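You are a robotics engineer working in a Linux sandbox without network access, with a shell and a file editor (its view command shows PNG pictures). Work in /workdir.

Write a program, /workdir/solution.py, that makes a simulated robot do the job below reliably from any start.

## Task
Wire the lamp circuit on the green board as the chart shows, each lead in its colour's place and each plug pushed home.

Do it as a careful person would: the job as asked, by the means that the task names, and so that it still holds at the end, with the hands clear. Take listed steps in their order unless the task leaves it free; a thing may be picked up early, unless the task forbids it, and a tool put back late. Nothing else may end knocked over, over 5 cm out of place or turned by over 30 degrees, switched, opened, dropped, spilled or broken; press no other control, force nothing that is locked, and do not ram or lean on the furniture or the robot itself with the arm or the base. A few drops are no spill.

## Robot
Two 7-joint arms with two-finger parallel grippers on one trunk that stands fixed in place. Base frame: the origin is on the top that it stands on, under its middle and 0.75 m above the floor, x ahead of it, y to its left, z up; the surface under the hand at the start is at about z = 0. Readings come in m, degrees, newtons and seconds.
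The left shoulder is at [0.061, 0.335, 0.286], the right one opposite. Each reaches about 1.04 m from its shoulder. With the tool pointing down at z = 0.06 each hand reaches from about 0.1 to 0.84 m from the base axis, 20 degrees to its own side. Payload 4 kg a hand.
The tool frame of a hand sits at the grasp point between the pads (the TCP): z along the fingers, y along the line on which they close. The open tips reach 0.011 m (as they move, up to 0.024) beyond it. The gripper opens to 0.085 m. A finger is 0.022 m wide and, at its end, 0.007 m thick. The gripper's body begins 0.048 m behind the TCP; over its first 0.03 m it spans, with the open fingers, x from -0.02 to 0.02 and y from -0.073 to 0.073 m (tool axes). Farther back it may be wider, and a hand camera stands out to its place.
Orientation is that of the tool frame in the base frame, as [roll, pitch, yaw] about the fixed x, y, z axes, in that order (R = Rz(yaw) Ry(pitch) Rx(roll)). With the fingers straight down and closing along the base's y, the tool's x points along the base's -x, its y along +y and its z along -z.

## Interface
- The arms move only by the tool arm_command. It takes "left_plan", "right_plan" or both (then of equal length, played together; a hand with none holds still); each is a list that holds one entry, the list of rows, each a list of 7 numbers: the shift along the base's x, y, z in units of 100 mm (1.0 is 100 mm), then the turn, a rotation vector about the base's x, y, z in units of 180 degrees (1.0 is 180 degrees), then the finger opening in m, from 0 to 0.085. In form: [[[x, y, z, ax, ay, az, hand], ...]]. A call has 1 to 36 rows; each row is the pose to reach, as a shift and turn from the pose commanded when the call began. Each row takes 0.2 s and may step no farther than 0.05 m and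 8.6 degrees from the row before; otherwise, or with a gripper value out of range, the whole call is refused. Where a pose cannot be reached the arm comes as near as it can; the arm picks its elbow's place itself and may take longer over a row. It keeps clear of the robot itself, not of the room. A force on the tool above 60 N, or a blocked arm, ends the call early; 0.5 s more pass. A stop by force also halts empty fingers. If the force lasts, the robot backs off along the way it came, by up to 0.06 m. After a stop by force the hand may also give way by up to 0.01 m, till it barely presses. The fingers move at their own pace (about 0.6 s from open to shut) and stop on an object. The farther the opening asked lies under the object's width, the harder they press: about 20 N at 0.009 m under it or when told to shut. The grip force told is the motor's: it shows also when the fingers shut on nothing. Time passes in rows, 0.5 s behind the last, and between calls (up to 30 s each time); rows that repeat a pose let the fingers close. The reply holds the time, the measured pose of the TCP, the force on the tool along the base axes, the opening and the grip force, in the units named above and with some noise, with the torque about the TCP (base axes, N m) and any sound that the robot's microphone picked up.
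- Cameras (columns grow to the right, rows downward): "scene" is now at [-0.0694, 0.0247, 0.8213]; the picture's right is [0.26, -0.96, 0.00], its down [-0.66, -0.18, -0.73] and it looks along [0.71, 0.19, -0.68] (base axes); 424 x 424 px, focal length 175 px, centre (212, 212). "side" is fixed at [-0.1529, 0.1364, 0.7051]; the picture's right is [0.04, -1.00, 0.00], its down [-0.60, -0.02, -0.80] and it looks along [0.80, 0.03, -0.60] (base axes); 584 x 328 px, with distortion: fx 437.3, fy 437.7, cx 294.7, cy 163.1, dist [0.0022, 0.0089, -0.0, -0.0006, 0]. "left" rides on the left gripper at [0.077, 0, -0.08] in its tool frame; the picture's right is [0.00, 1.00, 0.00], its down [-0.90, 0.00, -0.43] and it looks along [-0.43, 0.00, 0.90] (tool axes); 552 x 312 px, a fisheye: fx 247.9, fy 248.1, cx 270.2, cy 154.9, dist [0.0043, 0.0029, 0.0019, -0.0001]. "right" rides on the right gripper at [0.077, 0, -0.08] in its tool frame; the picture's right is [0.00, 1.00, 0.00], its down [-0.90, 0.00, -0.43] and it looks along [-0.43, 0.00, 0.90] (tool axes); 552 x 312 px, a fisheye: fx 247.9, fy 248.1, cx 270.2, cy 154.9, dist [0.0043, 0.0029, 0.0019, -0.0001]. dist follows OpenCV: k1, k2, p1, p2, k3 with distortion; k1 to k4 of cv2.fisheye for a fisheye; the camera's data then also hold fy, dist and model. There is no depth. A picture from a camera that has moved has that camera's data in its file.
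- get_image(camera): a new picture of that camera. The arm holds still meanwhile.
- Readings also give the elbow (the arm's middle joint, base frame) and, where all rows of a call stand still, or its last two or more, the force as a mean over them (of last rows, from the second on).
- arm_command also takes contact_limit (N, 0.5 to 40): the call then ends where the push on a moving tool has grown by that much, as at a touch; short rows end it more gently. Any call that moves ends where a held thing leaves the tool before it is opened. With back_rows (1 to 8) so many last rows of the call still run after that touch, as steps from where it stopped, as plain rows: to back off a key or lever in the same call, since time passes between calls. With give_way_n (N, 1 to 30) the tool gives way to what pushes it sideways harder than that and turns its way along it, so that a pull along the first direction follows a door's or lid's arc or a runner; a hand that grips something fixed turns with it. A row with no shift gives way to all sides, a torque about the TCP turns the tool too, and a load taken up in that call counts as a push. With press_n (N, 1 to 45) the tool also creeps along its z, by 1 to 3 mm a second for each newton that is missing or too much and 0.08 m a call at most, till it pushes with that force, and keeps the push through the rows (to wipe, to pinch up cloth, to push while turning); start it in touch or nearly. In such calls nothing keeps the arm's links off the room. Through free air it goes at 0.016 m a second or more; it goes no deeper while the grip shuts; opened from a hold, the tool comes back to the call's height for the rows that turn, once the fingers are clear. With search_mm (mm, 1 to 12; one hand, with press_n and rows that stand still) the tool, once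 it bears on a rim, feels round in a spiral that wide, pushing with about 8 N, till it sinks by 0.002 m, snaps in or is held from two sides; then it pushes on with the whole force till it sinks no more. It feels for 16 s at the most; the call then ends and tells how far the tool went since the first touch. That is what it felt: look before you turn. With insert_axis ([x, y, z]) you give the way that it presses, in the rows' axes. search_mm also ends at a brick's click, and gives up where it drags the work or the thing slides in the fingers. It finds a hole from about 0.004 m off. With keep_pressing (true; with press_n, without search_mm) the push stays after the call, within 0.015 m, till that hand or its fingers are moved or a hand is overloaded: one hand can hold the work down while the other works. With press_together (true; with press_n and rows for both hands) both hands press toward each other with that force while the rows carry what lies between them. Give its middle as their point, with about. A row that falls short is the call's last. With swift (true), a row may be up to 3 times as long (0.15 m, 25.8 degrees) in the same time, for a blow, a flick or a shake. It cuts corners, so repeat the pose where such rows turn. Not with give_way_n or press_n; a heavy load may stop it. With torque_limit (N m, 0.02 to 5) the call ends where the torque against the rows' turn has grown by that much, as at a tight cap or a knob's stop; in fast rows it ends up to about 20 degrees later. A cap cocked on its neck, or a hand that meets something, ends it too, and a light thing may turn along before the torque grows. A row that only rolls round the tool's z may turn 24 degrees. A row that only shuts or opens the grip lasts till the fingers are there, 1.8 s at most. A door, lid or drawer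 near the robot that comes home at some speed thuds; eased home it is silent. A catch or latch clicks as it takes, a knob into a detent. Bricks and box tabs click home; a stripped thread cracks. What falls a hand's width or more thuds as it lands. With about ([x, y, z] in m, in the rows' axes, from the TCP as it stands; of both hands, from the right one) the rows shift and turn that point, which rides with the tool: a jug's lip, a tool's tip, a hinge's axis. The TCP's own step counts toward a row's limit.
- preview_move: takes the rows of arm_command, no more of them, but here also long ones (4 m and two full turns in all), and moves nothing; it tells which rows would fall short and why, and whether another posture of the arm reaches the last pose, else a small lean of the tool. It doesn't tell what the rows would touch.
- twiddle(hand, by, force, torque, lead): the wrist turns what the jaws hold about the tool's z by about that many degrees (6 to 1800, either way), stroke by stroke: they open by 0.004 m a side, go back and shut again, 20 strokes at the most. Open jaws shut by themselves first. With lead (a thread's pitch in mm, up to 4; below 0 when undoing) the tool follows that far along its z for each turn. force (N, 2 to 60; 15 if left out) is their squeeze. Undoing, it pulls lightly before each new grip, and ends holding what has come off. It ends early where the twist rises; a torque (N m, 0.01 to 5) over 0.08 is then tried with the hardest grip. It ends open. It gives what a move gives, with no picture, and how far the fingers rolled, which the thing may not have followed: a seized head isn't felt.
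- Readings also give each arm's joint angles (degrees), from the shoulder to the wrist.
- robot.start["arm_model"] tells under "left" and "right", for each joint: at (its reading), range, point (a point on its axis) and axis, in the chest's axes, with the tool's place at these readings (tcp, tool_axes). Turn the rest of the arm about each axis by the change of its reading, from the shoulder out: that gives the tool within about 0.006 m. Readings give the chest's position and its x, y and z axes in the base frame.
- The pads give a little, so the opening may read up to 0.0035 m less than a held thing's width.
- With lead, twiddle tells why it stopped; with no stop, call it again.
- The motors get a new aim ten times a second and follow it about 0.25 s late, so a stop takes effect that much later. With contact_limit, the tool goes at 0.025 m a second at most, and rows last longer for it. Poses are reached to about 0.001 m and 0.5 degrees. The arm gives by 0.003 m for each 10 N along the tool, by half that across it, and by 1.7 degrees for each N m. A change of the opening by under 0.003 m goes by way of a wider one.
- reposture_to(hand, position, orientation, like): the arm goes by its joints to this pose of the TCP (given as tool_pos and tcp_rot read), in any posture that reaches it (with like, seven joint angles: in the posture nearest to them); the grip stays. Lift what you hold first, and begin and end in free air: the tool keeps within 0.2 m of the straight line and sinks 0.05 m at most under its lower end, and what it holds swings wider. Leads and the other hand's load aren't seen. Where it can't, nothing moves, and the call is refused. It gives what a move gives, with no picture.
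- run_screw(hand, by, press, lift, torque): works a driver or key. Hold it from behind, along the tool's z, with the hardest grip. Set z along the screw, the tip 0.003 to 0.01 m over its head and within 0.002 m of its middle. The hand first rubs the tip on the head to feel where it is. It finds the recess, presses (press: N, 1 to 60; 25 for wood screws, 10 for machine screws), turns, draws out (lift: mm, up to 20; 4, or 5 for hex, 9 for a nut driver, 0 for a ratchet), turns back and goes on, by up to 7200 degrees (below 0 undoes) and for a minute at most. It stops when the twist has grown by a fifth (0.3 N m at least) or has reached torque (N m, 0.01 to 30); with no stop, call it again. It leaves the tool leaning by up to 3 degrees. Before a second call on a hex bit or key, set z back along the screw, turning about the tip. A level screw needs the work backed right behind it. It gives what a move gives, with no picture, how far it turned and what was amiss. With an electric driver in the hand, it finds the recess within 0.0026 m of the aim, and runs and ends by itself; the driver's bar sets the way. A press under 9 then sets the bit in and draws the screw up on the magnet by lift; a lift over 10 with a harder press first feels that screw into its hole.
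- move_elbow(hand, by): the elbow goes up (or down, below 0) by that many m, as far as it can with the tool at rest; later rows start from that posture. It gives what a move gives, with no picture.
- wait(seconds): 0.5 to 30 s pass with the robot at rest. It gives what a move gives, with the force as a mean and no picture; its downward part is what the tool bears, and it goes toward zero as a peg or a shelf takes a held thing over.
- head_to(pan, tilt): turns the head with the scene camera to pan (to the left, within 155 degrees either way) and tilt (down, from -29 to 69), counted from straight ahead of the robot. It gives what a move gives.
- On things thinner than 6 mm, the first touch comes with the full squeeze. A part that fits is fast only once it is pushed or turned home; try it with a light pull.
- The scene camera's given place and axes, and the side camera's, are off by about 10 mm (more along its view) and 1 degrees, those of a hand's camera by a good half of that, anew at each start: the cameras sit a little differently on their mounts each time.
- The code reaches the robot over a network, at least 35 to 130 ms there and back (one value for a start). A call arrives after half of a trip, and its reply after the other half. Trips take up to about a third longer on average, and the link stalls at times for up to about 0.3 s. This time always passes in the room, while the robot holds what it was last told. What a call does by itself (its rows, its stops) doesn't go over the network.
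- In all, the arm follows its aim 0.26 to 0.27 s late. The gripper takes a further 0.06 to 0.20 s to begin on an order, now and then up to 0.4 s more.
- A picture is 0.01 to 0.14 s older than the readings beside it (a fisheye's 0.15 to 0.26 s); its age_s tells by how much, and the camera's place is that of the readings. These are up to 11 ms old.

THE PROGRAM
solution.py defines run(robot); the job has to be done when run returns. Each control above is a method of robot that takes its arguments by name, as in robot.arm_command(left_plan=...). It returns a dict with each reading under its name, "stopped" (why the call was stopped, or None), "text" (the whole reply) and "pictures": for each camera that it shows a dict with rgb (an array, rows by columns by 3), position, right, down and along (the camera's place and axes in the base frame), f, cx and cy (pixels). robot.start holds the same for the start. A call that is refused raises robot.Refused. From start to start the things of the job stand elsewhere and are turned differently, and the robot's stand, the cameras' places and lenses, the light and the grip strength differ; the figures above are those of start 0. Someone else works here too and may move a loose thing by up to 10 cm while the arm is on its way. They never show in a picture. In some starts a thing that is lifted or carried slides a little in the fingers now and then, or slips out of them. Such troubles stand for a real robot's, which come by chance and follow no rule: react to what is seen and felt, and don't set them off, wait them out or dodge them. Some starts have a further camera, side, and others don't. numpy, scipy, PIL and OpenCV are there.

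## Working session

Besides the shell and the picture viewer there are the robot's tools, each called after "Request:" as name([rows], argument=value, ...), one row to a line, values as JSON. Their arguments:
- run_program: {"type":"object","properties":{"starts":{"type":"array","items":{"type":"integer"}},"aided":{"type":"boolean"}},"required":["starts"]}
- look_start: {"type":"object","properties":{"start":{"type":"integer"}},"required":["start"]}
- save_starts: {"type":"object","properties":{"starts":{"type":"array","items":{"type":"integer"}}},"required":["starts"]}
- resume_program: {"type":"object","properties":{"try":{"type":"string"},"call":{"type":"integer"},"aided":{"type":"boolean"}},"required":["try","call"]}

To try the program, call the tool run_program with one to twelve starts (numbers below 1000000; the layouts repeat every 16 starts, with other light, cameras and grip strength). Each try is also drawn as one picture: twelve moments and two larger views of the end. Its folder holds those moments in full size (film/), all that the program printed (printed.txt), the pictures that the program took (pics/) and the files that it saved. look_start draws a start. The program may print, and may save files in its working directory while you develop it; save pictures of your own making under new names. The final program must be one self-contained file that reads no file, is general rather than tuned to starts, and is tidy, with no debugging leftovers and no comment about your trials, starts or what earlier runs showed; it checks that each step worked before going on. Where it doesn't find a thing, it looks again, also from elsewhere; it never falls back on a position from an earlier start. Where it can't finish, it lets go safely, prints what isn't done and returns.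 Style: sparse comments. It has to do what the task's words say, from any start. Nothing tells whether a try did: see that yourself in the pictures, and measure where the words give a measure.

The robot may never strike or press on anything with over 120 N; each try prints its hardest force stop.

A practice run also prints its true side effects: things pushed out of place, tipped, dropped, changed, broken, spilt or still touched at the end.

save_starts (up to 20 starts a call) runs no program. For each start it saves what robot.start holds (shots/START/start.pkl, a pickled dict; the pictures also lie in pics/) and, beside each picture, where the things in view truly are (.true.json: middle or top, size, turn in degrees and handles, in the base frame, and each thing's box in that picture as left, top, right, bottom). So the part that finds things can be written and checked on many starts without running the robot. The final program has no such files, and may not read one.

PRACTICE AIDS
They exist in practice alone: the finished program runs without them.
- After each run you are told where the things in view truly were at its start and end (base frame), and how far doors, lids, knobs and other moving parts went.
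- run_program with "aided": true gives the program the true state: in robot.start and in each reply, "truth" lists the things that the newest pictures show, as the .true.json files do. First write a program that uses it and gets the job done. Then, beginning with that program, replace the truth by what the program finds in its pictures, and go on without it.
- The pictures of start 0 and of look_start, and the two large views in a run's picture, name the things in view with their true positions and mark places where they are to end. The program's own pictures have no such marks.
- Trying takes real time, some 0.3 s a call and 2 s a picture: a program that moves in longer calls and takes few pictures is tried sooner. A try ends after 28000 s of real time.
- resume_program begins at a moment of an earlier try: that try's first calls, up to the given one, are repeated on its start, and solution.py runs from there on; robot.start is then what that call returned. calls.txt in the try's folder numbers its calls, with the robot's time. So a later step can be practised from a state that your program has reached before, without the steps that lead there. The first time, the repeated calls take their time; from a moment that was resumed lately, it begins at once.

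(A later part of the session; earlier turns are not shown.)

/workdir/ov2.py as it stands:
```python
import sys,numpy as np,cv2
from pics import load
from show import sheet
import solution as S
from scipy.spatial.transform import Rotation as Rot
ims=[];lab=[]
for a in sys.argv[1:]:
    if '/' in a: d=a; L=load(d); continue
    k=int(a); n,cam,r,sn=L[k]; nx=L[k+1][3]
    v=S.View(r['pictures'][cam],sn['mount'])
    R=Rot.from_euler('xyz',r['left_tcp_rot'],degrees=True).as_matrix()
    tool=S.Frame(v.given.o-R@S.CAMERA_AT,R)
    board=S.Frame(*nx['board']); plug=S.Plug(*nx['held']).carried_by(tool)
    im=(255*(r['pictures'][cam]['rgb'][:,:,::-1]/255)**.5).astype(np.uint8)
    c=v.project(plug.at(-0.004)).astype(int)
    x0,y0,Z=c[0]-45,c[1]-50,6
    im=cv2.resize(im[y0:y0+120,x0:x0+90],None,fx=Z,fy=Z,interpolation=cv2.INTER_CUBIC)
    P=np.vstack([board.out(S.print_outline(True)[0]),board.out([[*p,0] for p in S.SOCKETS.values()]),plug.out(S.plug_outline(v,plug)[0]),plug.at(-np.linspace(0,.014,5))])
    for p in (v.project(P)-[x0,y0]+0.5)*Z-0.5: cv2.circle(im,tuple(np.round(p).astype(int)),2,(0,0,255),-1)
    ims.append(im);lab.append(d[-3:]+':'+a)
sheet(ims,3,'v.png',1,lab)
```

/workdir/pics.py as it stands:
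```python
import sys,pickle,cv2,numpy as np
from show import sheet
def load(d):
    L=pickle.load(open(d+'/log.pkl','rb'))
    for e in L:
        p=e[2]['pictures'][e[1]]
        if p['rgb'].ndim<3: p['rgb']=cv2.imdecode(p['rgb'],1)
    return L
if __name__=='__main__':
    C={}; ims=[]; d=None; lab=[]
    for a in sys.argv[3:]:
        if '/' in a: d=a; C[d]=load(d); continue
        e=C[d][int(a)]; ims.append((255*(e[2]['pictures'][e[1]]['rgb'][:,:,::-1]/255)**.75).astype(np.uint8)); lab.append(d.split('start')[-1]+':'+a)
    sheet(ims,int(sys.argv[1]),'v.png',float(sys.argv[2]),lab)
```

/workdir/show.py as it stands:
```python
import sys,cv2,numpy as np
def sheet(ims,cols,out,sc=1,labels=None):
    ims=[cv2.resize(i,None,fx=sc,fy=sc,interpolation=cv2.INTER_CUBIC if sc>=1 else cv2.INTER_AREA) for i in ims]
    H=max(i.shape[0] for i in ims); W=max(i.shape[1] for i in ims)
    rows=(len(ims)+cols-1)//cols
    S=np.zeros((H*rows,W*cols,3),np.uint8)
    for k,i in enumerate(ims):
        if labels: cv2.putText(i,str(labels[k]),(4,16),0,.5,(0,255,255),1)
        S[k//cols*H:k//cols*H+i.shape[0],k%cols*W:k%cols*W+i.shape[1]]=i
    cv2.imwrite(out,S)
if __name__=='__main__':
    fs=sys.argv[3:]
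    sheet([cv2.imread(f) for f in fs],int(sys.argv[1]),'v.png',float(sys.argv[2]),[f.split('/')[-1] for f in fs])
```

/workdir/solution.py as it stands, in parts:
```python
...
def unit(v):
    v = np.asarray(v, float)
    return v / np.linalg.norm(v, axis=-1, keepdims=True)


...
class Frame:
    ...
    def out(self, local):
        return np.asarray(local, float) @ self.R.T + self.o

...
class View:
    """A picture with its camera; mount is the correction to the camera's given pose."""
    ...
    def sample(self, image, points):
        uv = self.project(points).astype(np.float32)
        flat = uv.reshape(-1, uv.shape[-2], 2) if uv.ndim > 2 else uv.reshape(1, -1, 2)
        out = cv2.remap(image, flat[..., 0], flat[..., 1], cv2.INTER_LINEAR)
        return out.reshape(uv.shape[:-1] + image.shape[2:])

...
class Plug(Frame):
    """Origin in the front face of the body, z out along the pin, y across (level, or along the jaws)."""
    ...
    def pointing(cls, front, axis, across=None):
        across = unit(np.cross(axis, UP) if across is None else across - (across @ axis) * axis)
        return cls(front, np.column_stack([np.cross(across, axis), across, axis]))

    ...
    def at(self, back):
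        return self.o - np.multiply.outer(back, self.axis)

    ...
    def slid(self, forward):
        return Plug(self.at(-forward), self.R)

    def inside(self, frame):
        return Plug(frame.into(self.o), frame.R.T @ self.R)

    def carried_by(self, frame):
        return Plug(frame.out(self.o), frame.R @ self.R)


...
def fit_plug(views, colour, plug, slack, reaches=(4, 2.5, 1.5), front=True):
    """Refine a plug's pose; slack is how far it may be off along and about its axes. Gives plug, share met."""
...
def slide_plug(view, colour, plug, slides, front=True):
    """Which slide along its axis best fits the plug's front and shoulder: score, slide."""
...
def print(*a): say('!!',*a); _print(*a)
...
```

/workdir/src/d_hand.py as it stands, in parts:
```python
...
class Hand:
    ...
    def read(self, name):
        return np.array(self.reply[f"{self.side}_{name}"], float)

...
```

View /workdir/v.png

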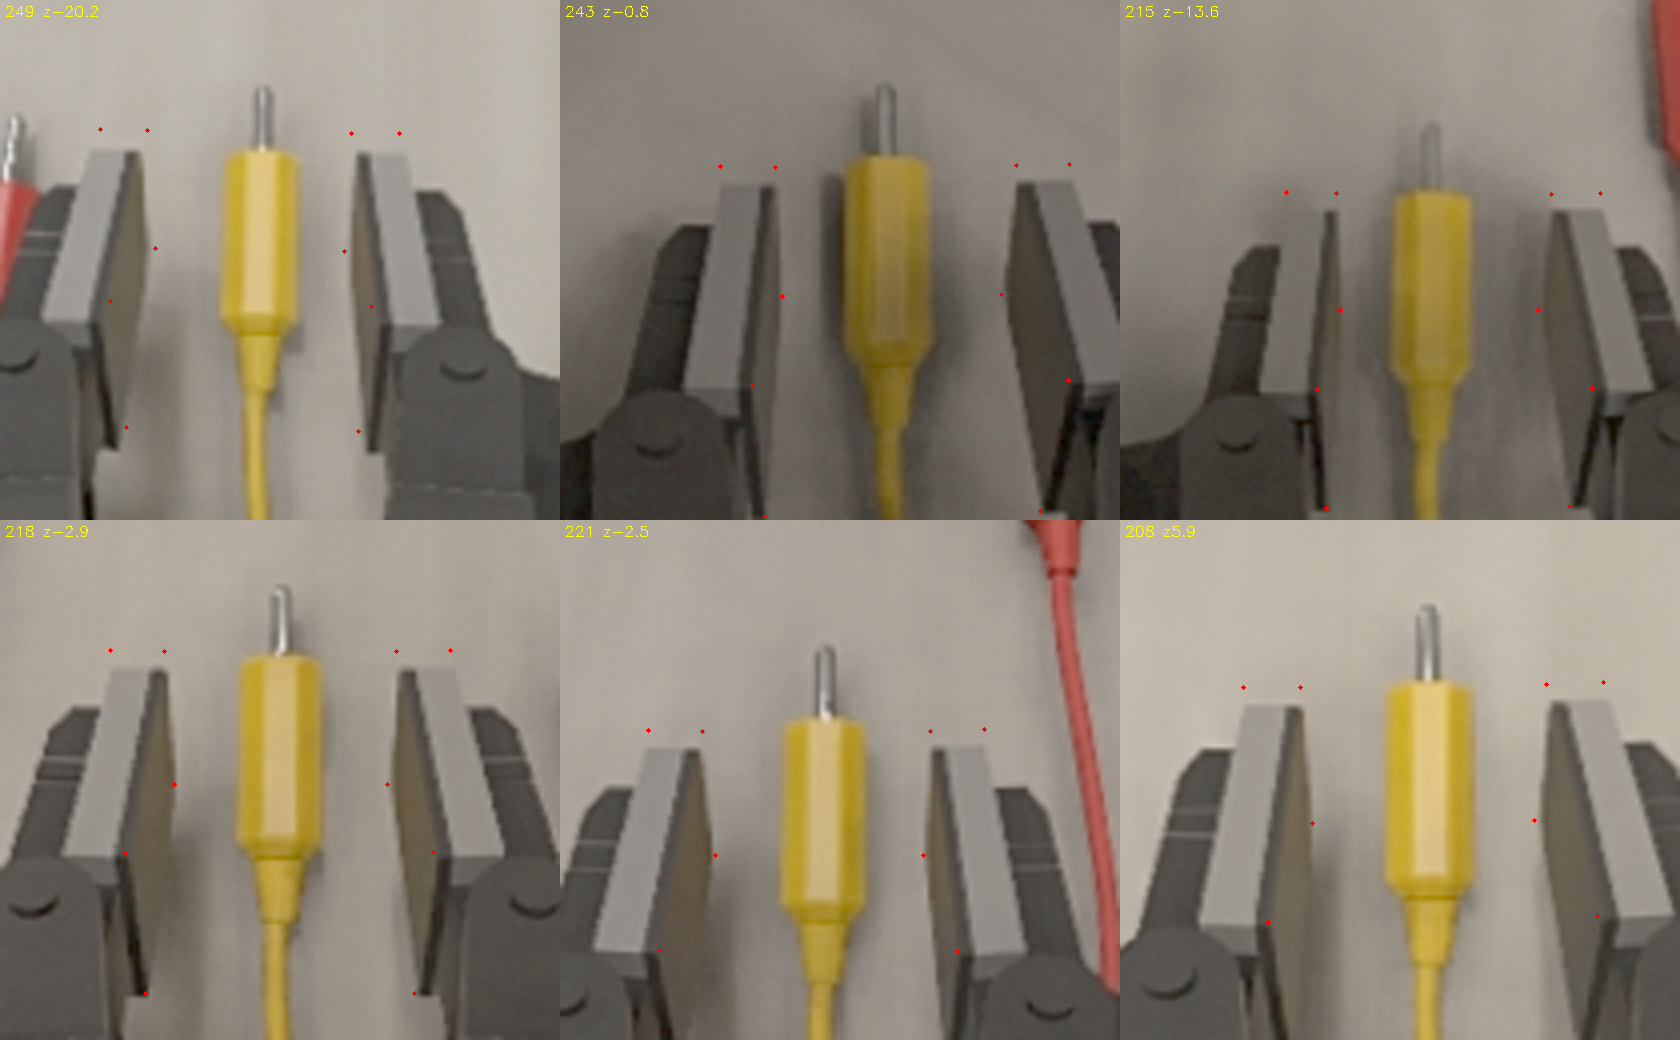

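```bash
cd /workdir && python3 ov2.py runs/041_start243 56 57 58 59 62 68
```

```text
(no output)
```

View /workdir/v.png

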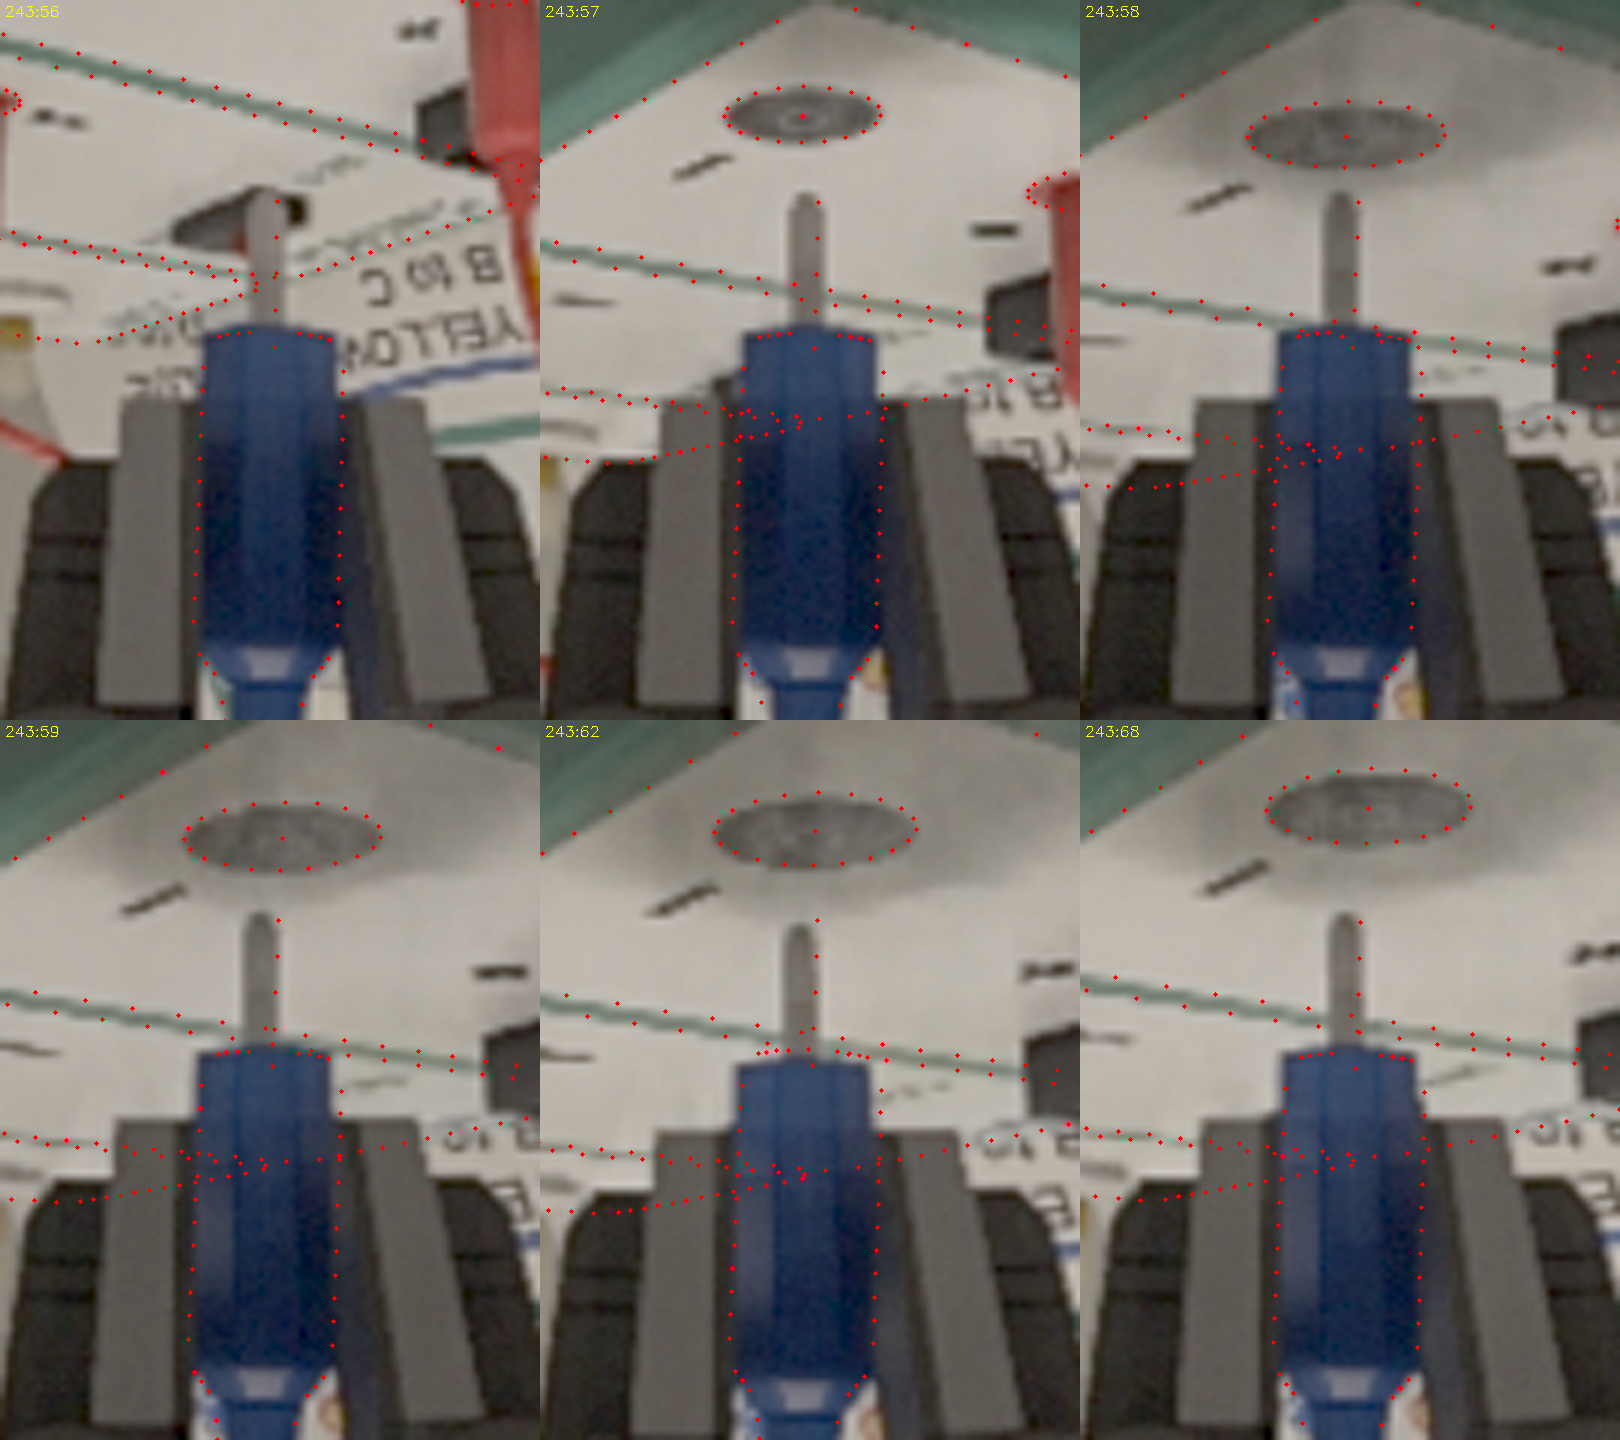

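```bash
cd /workdir && cat > pinfit.py <<'E'
import sys,glob,re,numpy as np,pickle
from pics import load
import solution as S
from scipy.spatial.transform import Rotation as Rot
from multiprocessing import Pool
np.set_printoptions(precision=2,suppress=True,linewidth=170)
def pin_y(v,plug,tool):
    h=plug.inside(tool); ys=np.arange(-0.003,0.00301,0.0001)
    base=h.at(-np.linspace(0.004,0.011,10))*[1,0,1]
    def I(dy): return v.sample(v.grey,tool.out(base[None]+(ys+dy)[:,None,None]*np.array([0,1,0])))
    r=0.0017;e=0.0005
    l=I(-r-e)-I(-r+e); rr=I(r+e)-I(r-e)
    sc=np.sqrt(abs(l)*abs(rr)).mean(1)
    w=np.maximum(sc-0.7*sc.max(),0)
    return (w@ys)/w.sum(),sc.max()
def do(d):
    L=load(d); out=[]; pic=None; col=None; prev=None
    for l in open(d+'/notes.txt'):
        m=re.match(r'   #\d+ pic left (\d+)',l)
        if m: pic=int(m.group(1))
        if l.startswith('== take'): col=l.split()[2]; prev=None
        if l.startswith('hold') and pic+1<len(L):
            n,cam,r,sn=L[pic]
            if sn['held'] is None: continue
            v=S.View(r['pictures'][cam],sn['mount'])
            R=Rot.from_euler('xyz',r['left_tcp_rot'],degrees=True).as_matrix()
            tool=S.Frame(v.given.o-R@S.CAMERA_AT,R)
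            held=S.Plug(*sn['held'])
            res=[]
            for mode in range(4):
                h=held
                sl=[0.0001,0.001,0.004,0.03,0.002]
                if mode:
                    ax=S.unit(h.axis*[1,0,1]); h=S.Plug.pointing(h.o*[1,0,1],ax,np.array([0,1.,0]))
                    sl=[0.0001,(0.001,0.001,0.0003)[mode-1],0.004,(0.03,0.002,0.002)[mode-1],0.002]
                p=h.carried_by(tool)
                sc,slide=S.slide_plug(v,col,p,np.arange(-0.014,0.0141,0.0005))
                p,met=S.fit_plug([v],col,p.slid(slide),sl,(3,2,1.5))
                res.append(p.inside(tool).at(-0.0075)[1])
            y,s=pin_y(v,p,tool)
            out.append((d,pic,col,y*1e3,s,*(np.array(res)*1e3),p.dip))
    return out
if __name__=='__main__':
    ds=sorted(glob.glob('runs/03[68]_*')+glob.glob('runs/041_start243'))
    with Pool(6) as P: R=sum(P.map(do,ds),[])
    pickle.dump(R,open('/tmp/pinfit.pkl','wb'))
    for col in S.COLOURS:
        A=np.array([r[3:] for r in R if r[2]==col and r[-1]>60 and r[4]>12])
        print(col,len(A),'pin y sd',A[:,0].std().round(2),np.percentile(A[:,0],[0,2,50,98,100]))
        for k in range(4):
            e=A[:,2+k]-A[:,0]; print('   mode',k,'sd',e.std().round(2),np.percentile(e,[0,2,10,50,90,98,100]))
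E
nproc; time python3 pinfit.py
```

```text
2
red 169 pin y sd 0.3 [-0.6  -0.54  0.15  0.77  0.93]
   mode 0 sd 0.27 [-0.87 -0.57 -0.32  0.09  0.37  0.52  0.85]
   mode 1 sd 0.26 [-0.82 -0.53 -0.29  0.08  0.33  0.49  0.81]
   mode 2 sd 0.28 [-0.8  -0.52 -0.17  0.09  0.42  0.73  0.94]
   mode 3 sd 0.27 [-0.81 -0.55 -0.21  0.05  0.38  0.65  0.82]
yellow 170 pin y sd 0.34 [-1.25 -0.61  0.18  0.64  0.93]
   mode 0 sd 0.31 [-0.72 -0.47 -0.31  0.16  0.48  0.68  1.24]
   mode 1 sd 0.3 [-0.73 -0.46 -0.31  0.12  0.45  0.65  1.12]
   mode 2 sd 0.31 [-0.84 -0.53 -0.31  0.11  0.43  0.7   1.44]
   mode 3 sd 0.31 [-0.85 -0.55 -0.34  0.05  0.4   0.62  1.38]
blue 206 pin y sd 0.37 [-0.77 -0.65  0.25  0.84  0.95]
   mode 0 sd 0.71 [-1.26 -1.08 -0.62  0.29  1.29  1.43  1.62]
   mode 1 sd 0.62 [-1.42 -1.13 -0.61  0.21  0.94  1.22  1.46]
   mode 2 sd 0.49 [-0.86 -0.76 -0.51  0.18  0.83  1.05  1.36]
   mode 3 sd 0.44 [-0.87 -0.77 -0.49  0.04  0.64  0.88  1.18]
real	2m23.606s
user	4m34.141s
sys	0m1.745s
```

```bash
cd /workdir && python3 - <<'E'
import pickle,numpy as np
np.set_printoptions(precision=2,suppress=True,linewidth=170)
R=pickle.load(open('/tmp/pinfit.pkl','rb'))
dev=[]
for d in sorted({r[0] for r in R}):
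    A=np.array([r[3:] for r in R if r[0]==d and r[-1]>60]); B=np.array([r[3:] for r in R if r[0]==d and r[-1]<=60])
    m=np.median(A[:,0]); dev+=[(a[0]-m,a[1]) for a in A]
    print(d,len(A),'median %.2f'%m,'sd %.2f'%A[:,0].std(),'min score %.0f'%A[:,1].min(),'lying',B[:,0]-m,B[:,1].round())
dev=np.array(dev)
for lo,hi in((0,8),(8,12),(12,20),(20,30),(30,200)):
    e=dev[(dev[:,1]>=lo)&(dev[:,1]<hi),0]
    if len(e): print(lo,hi,len(e),e.std().round(2),np.percentile(e,[0,2,98,100]))
E
```

```text
runs/036_start178 37 median 0.02 sd 0.27 min score 21 lying [-0.3   0.15  0.19 -0.44  0.61 -0.01] [45.  7. 30. 63. 52. 33.]
runs/036_start179 21 median 0.34 sd 0.44 min score 19 lying [ 0.04 -0.75  0.32 -0.6  -0.11 -0.03] [57. 36. 70. 39. 12. 70.]
runs/036_start180 20 median 0.16 sd 0.23 min score 18 lying [-0.    0.26  0.14  0.5   0.04  0.34  0.16] [34. 40. 25. 22. 54. 49. 16.]
runs/036_start182 18 median 0.27 sd 0.23 min score 16 lying [ 0.77  0.61 -0.04  0.15 -0.06  0.32] [23.  8. 10. 24. 17. 35.]
runs/036_start184 18 median -0.04 sd 0.31 min score 19 lying [-0.13 -0.    1.02  0.46 -0.38  0.02 -0.04  0.1 ] [36. 58. 14. 15. 46.  9. 29. 52.]
runs/036_start185 21 median 0.23 sd 0.29 min score 19 lying [ 0.63 -0.44  0.31  0.15  0.58  0.55 -0.6 ] [26. 15. 13. 32. 33. 28. 16.]
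runs/036_start186 21 median 0.16 sd 0.39 min score 18 lying [0.52 0.51 0.52 0.06 0.95 0.44] [39. 21. 14. 31. 29.  6.]
runs/036_start187 26 median -0.05 sd 0.28 min score 24 lying [-0.13 -0.27  0.01  1.29 -0.36  0.31 -0.14] [42. 12. 30.  7. 25. 38. 49.]
runs/036_start188 18 median 0.34 sd 0.20 min score 18 lying [ 0.51 -0.12  0.19  0.32 -0.19 -0.5 ] [32. 16.  9. 42. 22. 15.]
runs/036_start191 23 median -0.18 sd 0.39 min score 23 lying [0.97 0.37 0.25 0.   0.47 0.56 0.44] [38. 12. 19. 61. 33. 44. 35.]
runs/036_start194 18 median -0.10 sd 0.25 min score 19 lying [-0.12 -0.23 -0.1   0.21  0.1   0.02] [41.  5. 29. 40. 40. 26.]
runs/036_start207 29 median 0.45 sd 0.24 min score 15 lying [-0.   -0.2  -0.69 -0.48  0.24  0.2  -0.57] [24.  9. 11. 42. 29. 34. 22.]
runs/038_start208 20 median 0.35 sd 0.34 min score 19 lying [ 0.01 -0.08 -0.76  0.11  0.28  0.12] [71. 17.  8. 52. 50. 23.]
runs/038_start209 18 median 0.31 sd 0.34 min score 18 lying [ 0.37  0.04 -0.3   0.28 -0.32  0.03] [22. 72. 36. 78. 23. 48.]
runs/038_start213 22 median 0.43 sd 0.25 min score 15 lying [ 0.55 -0.48 -0.65  0.28 -0.    0.11] [41. 24. 20. 55. 41. 27.]
runs/038_start215 20 median -0.07 sd 0.25 min score 16 lying [ 0.41  0.03  0.86  0.2  -0.1   0.21] [22. 44. 20. 43. 46. 28.]
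runs/038_start216 19 median 0.36 sd 0.21 min score 10 lying [ 0.85 -0.73 -0.3   0.71  0.47 -0.08 -0.14  0.16] [27. 24. 14.  8. 29.  8. 16. 25.]
runs/038_start218 23 median 0.40 sd 0.33 min score 19 lying [ 0.36 -0.5   0.07  0.25  0.3   0.33] [53. 31. 17. 55. 67.  7.]
runs/038_start219 28 median 0.21 sd 0.29 min score 9 lying [ 0.62 -0.36 -0.21  0.05  0.53  0.6   0.62] [46. 12. 27. 55.  8. 30. 46.]
runs/038_start220 19 median 0.22 sd 0.28 min score 15 lying [ 0.19 -0.33 -0.35  0.17  0.5  -0.  ] [38. 15.  9. 31. 29. 18.]
runs/038_start221 18 median -0.34 sd 0.30 min score 24 lying [ 0.9   0.19  0.36  0.1   0.43 -0.11] [44. 24. 59. 30. 47. 24.]
runs/038_start222 24 median 0.12 sd 0.28 min score 10 lying [ 0.   -0.32 -0.22 -0.11 -0.13 -0.79 -0.69 -0.37] [28. 21. 33. 22. 68. 32. 33. 26.]
runs/038_start226 18 median 0.25 sd 0.20 min score 24 lying [-0.06 -1.77 -0.38 -0.03  0.6   0.11] [50.  6. 28. 50. 35. 25.]
runs/038_start233 19 median 0.40 sd 0.15 min score 22 lying [0.21 0.07 0.14 0.13 0.06 0.32 0.13] [40. 26. 16. 55. 32. 40. 22.]
runs/041_start243 30 median 0.14 sd 0.29 min score 16 lying [ 0.03  0.11 -0.33 -0.48 -0.42 -0.09] [26. 21. 30. 55. 10. 49.]
8 12 3 0.26 [-0.57 -0.56  0.04  0.06]
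12 20 23 0.46 [-1.59 -1.41  0.2   0.2 ]
20 30 67 0.34 [-0.88 -0.73  0.72  1.11]
30 200 455 0.27 [-1.11 -0.57  0.54  1.04]
```

```bash
cd /workdir && python3 - <<'E'
import pickle,numpy as np
np.set_printoptions(precision=2,suppress=True,linewidth=170)
R=pickle.load(open('/tmp/pinfit.pkl','rb'))
for col in('red','yellow','blue'):
    A=np.array([r[3:] for r in R if r[2]==col and r[-1]>60 and r[4]>12])
    for w in(0,0.3,0.5,0.7,1):
        e=w*A[:,5]-A[:,0]; print(col,w,'rms',np.sqrt((e**2).mean()).round(2),np.percentile(e,[0,2,50,98,100]))
E
```

```text
red 0 rms 0.32 [-0.93 -0.77 -0.15  0.54  0.6 ]
red 0.3 rms 0.28 [-0.9  -0.68 -0.07  0.51  0.65]
red 0.5 rms 0.27 [-0.87 -0.63 -0.01  0.56  0.69]
red 0.7 rms 0.27 [-0.85 -0.6   0.    0.59  0.72]
red 1 rms 0.29 [-0.81 -0.55  0.05  0.65  0.82]
yellow 0 rms 0.36 [-0.93 -0.64 -0.18  0.61  1.25]
yellow 0.3 rms 0.33 [-0.91 -0.61 -0.11  0.55  1.25]
yellow 0.5 rms 0.32 [-0.89 -0.59 -0.05  0.54  1.26]
yellow 0.7 rms 0.31 [-0.88 -0.57 -0.01  0.56  1.28]
yellow 1 rms 0.32 [-0.85 -0.55  0.05  0.62  1.38]
blue 0 rms 0.42 [-0.95 -0.84 -0.25  0.65  0.77]
blue 0.3 rms 0.39 [-0.91 -0.8  -0.17  0.67  0.85]
blue 0.5 rms 0.39 [-0.88 -0.78 -0.15  0.67  0.94]
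blue 0.7 rms 0.4 [-0.86 -0.78 -0.1   0.75  1.04]
blue 1 rms 0.44 [-0.87 -0.77  0.04  0.88  1.18]
```

```bash
cd /workdir && cp -r src src_v5 && cat ed.py && for f in 4 5 6 7 8 9 10 11; do echo "--- exp$f"; head -14 src/exp$f.py | cut -c1-170; done; grep -n CAMERA_AT src/[a-e]*.py
```

```text
def edit(p,pairs):
    s=open(p).read()
    for a,b in pairs:
        if isinstance(a,tuple):
            i=s.index(a[0]); j=s.index(a[1],i); s=s[:i]+b+s[j:]
        else:
            assert s.count(a)==1,(s.count(a),a); s=s.replace(a,b)
    open(p,'w').write(s)
--- exp4

def work(self):
    Hand(self.robot, "right").go((np.array([0.36, -0.33, 0.3]), (180, 0)))
    self.find_board(); self.survey(); self.read_chart()
    self.overview('red')
    K=self.board.out([-.17,-.09,-BOARD_TOP])
    best=[]
    for c in COLOURS:
        a,b=[p.at(SLEEVE) for p in self.lying[c]]
        d=self.clearance_board(np.linspace(a,b,80)) if 0 else box_distance(self.board.into(np.linspace(a,b,80))[:,:2],-BOARD_HALF,BOARD_HALF).min()
        note('chord',c,d); best.append((d,c))
    c=min(best)[1]
    plug=min(self.lying[c],key=lambda p:np.linalg.norm(p.middle-K))
    hand=self.hand
--- exp5

def work(self):
    Hand(self.robot, "right").go((np.array([0.36, -0.33, 0.3]), (180, 0)))
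    self.find_board(); self.survey(); self.read_chart()
    hand=self.hand
    self.overview('yellow'); plug,name=self.choose('yellow'); self.pick('yellow',plug); self.carry('yellow',name); self.enter('yellow',name)
    def steps(n,d):
        out=[]
        for i in range(n):
            hand.heard=''
            hand.slide_to(hand.aim+hand.offset+d*UP)
            out.append(f'{(self.tip()[2]+PIN-BOARD_TOP)*1e3:.1f}:{hand.force[2]:.1f}{hand.heard}')
            if hand.force[2]>14: break
        note('X',' '.join(out))
--- exp6

def work(self):
    Hand(self.robot, "right").go((np.array([0.36, -0.33, 0.3]), (180, 0)))
    self.find_board(); self.survey(); self.read_chart()
    real=Job.clear_socket; n=0
    for i in range(8):
        if self.home>={'B','C'}: break
        Job.clear_socket=real if (i>=2 or MODE) else (lambda s,c,n: s.check_hold(c))
        try: self.step('yellow')
        except Trouble as t: print(t); self.put_down()
    self.inspect()
MODE=0
Job.work=work
--- exp7

# lets the plug slip at a random point of each first carry
import random
DROPPED=set(); _carry=Job.carry
def carry(self,colour,name):
    key=(colour,len(self.open_sockets(colour)))
    if key in DROPPED: return _carry(self,colour,name)
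    DROPPED.add(key)
    hand=self.hand; real=hand.play
    rnd=random.Random(int(abs(self.board.o[0])*1e4)+len(DROPPED))
    def play(poses,**o):
        hand.play=real
        f=rnd.uniform(0.1,1.0); k=int(f*len(poses)); note('== drop at',f)
        if not real(poses[:k],**o): return False
--- exp8

# leaves plugs proud; the second of each lead is also refused by push_home once
DONE=set(); _press=Job.press; _insert=Job.insert; _push=Job.push_home
def insert(self,colour,name):
    if name in DONE: return _insert(self,colour,name)
    DONE.add(name); second=len(self.open_sockets(colour))==1
    if second: REFUSE.add(name)
    self.press=lambda travel,force:_press(self,travel-0.008-(0.004 if second else 0.008),force)
    try: return _insert(self,colour,name)
    finally: del self.press
REFUSE=set()
def push_home(self,name):
    if name not in REFUSE: return _push(self,name)
    REFUSE.discard(name); self.press=lambda travel,force:False
--- exp9

# stress test: close many times on a plug that lies against another wire
import random
MODE = "hard"
class Done(BaseException): pass
def pick(self, colour, rough):
    hand = self.hand
    plug, crowded = self.measure(colour, rough)
    _, place, angles, opening = self.plan_grasp(plug, True)
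    hand.must_go((place + 0.05 * UP, angles), opening=opening)
    hand.must_go((place + 0.018 * UP, angles), pace=0.5)
    hand.look()
    rnd = random.Random(int(abs(hand.mount[0]) * 1e7))
    across, along = attitude(*angles)[:, 1], heading(angles[0])
--- exp10

def _run(robot):
    hand = Hand(robot, "left")
    hand.opening = 0.04
    hand.turn = -45.0
    def up(by):
        hand.took(robot.move_elbow(hand="left", by=by)); say(hand.read("elbow"), hand.reply["text"][-200:])
    say(hand.read("elbow"))
    up(0.3)
    hand.go(([0.7714, 0.4276, 0.0767], (-43, 50))); say(hand.read("elbow"))
    hand.go(([0.7714, 0.4276, 0.0423], (-43, 50)), pace=0.5); say(hand.read("elbow"))
    hand.go(([0.7714, 0.4276, 0.0767], (-43, 50))); say(hand.read("elbow"))
    up(0.3)
    hand.go(([0.7714, 0.4276, 0.0423], (-43, 50)), pace=0.5); say(hand.read("elbow"))
--- exp11

def _run(robot):
    robot.get_image(camera="left")
src/a_head.py:35:CAMERA_AT = np.array([0.077, 0.0, -0.0802])
src/d_hand.py:94:        self.offset = self.offset + view.given.o - self.tool.out(CAMERA_AT)
src/e_job.py:264:                place = eye - attitude(*angles) @ CAMERA_AT
```

```bash
cd /workdir && python3 - <<'E'
import glob,re,numpy as np
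num=lambda s:[float(x) for x in re.findall(r'-?\d+\.?\d*(?:e-?\d+)?',s)]
n=0
for f in sorted(glob.glob('runs/0[2-4]*/notes.txt')):
    N=open(f).read().split('\n')
    for i,l in enumerate(N):
        if l.startswith('measured'):
            v=num(l); n+=1
            if v[0]<0.9 or v[1]<0.7 or v[4]>0.02:
                nxt=next((m for m in N[i+1:] if m.startswith(('!!','hold'))),'')
                print(f[5:-10],l[9:150],'|',nxt[:50] if nxt[:1]=='!' else 'ok')
print(n)
E
cat src/exp7.py
```

```text
020_start8 0.92 0.99 [0.7118 0.5131 0.0206] 43.6654 [([0.538, 0.223, 0.007], 87), ([0.711, 0.513, 0.019], 47)] | ok
020_start8 0.98 0.67 [0.7084 0.5095 0.0222] 40.6888 [([0.537, 0.222, 0.007], 88), ([0.709, 0.509, 0.019], 47)] | ok
020_start8 0.94 0.95 [0.7078 0.5085 0.0203] 44.339 [([0.536, 0.218, 0.007], 87), ([0.708, 0.509, 0.019], 47)] | ok
021_start0 0.79 0.83 [0.4077 0.3092 0.0547] 53.1489 [([0.384, 0.252, 0.047], 0), ([0.407, 0.309, 0.054], 38)] | ok
041_start249 0.79 0.68 [0.6543 0.5304 0.0356] -36.9982 [([0.608, 0.459, 0.045], 1), ([0.655, 0.531, 0.038], 90)] | !! Trying again: the yellow plug lay awkwardly.
041_start249 0.86 0.7 [0.6647 0.5281 0.0377] -39.6086 [([0.608, 0.459, 0.045], 0), ([0.665, 0.527, 0.039], 93)] | !! Trying again: the yellow plug lay awkwardly.
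041_start249 0.74 0.73 [0.6681 0.554  0.0523] 80.7494 [([0.511, 0.333, 0.045], 0), ([0.669, 0.553, 0.052], 4)] | !! Trying again: the fingers shut to 0 mm, not on 
041_start249 0.97 0.99 [0.6928 0.5284 0.0391] -2.9311 [([0.608, 0.459, 0.045], 0), ([0.694, 0.528, 0.039], 90)] | ok
041_start249 1.0 0.97 [0.6912 0.5282 0.0384] 0.1216 [([0.608, 0.46, 0.045], 0), ([0.692, 0.528, 0.038], 90)] | ok
041_start249 0.89 0.98 [0.7445 0.4614 0.009 ] 0.889 [([0.511, 0.333, 0.045], 1), ([0.745, 0.462, 0.011], 94)] | ok
041_start249 0.9 0.85 [0.6994 0.5338 0.0393] 1.949 [([0.511, 0.333, 0.045], 0), ([0.7, 0.534, 0.039], 90)] | !! Trying again: the blue plug lay awkwardly.
041_start249 0.92 0.89 [0.699  0.5324 0.0392] 1.2218 [([0.511, 0.333, 0.045], 0), ([0.699, 0.533, 0.039], 90)] | !! Trying again: the blue plug lay awkwardly.
041_start249 0.96 0.96 [0.7026 0.5356 0.0389] -0.0177 [([0.511, 0.333, 0.045], 1), ([0.702, 0.537, 0.039], 90)] | !! Trying again: the blue plug lay awkwardly.
041_start249 0.91 0.91 [0.7009 0.5315 0.039 ] 3.2609 [([0.511, 0.333, 0.045], 1), ([0.701, 0.532, 0.039], 90)] | !! Trying again: the blue plug lay awkwardly.
452

# lets the plug slip at a random point of each first carry
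import random
DROPPED=set(); _carry=Job.carry
def carry(self,colour,name):
    key=(colour,len(self.open_sockets(colour)))
    if key in DROPPED: return _carry(self,colour,name)
    DROPPED.add(key)
    hand=self.hand; real=hand.play
    rnd=random.Random(int(abs(self.board.o[0])*1e4)+len(DROPPED))
    def play(poses,**o):
        hand.play=real
        f=rnd.uniform(0.1,1.0); k=int(f*len(poses)); note('== drop at',f)
        if not real(poses[:k],**o): return False
        hand.opening=0.02; real([poses[k-1]]*2); hand.opening=0.0
        return real(poses[k:],**o)
    hand.play=play
    try: return _carry(self,colour,name)
    finally: hand.play=real
Job.carry=carry
```

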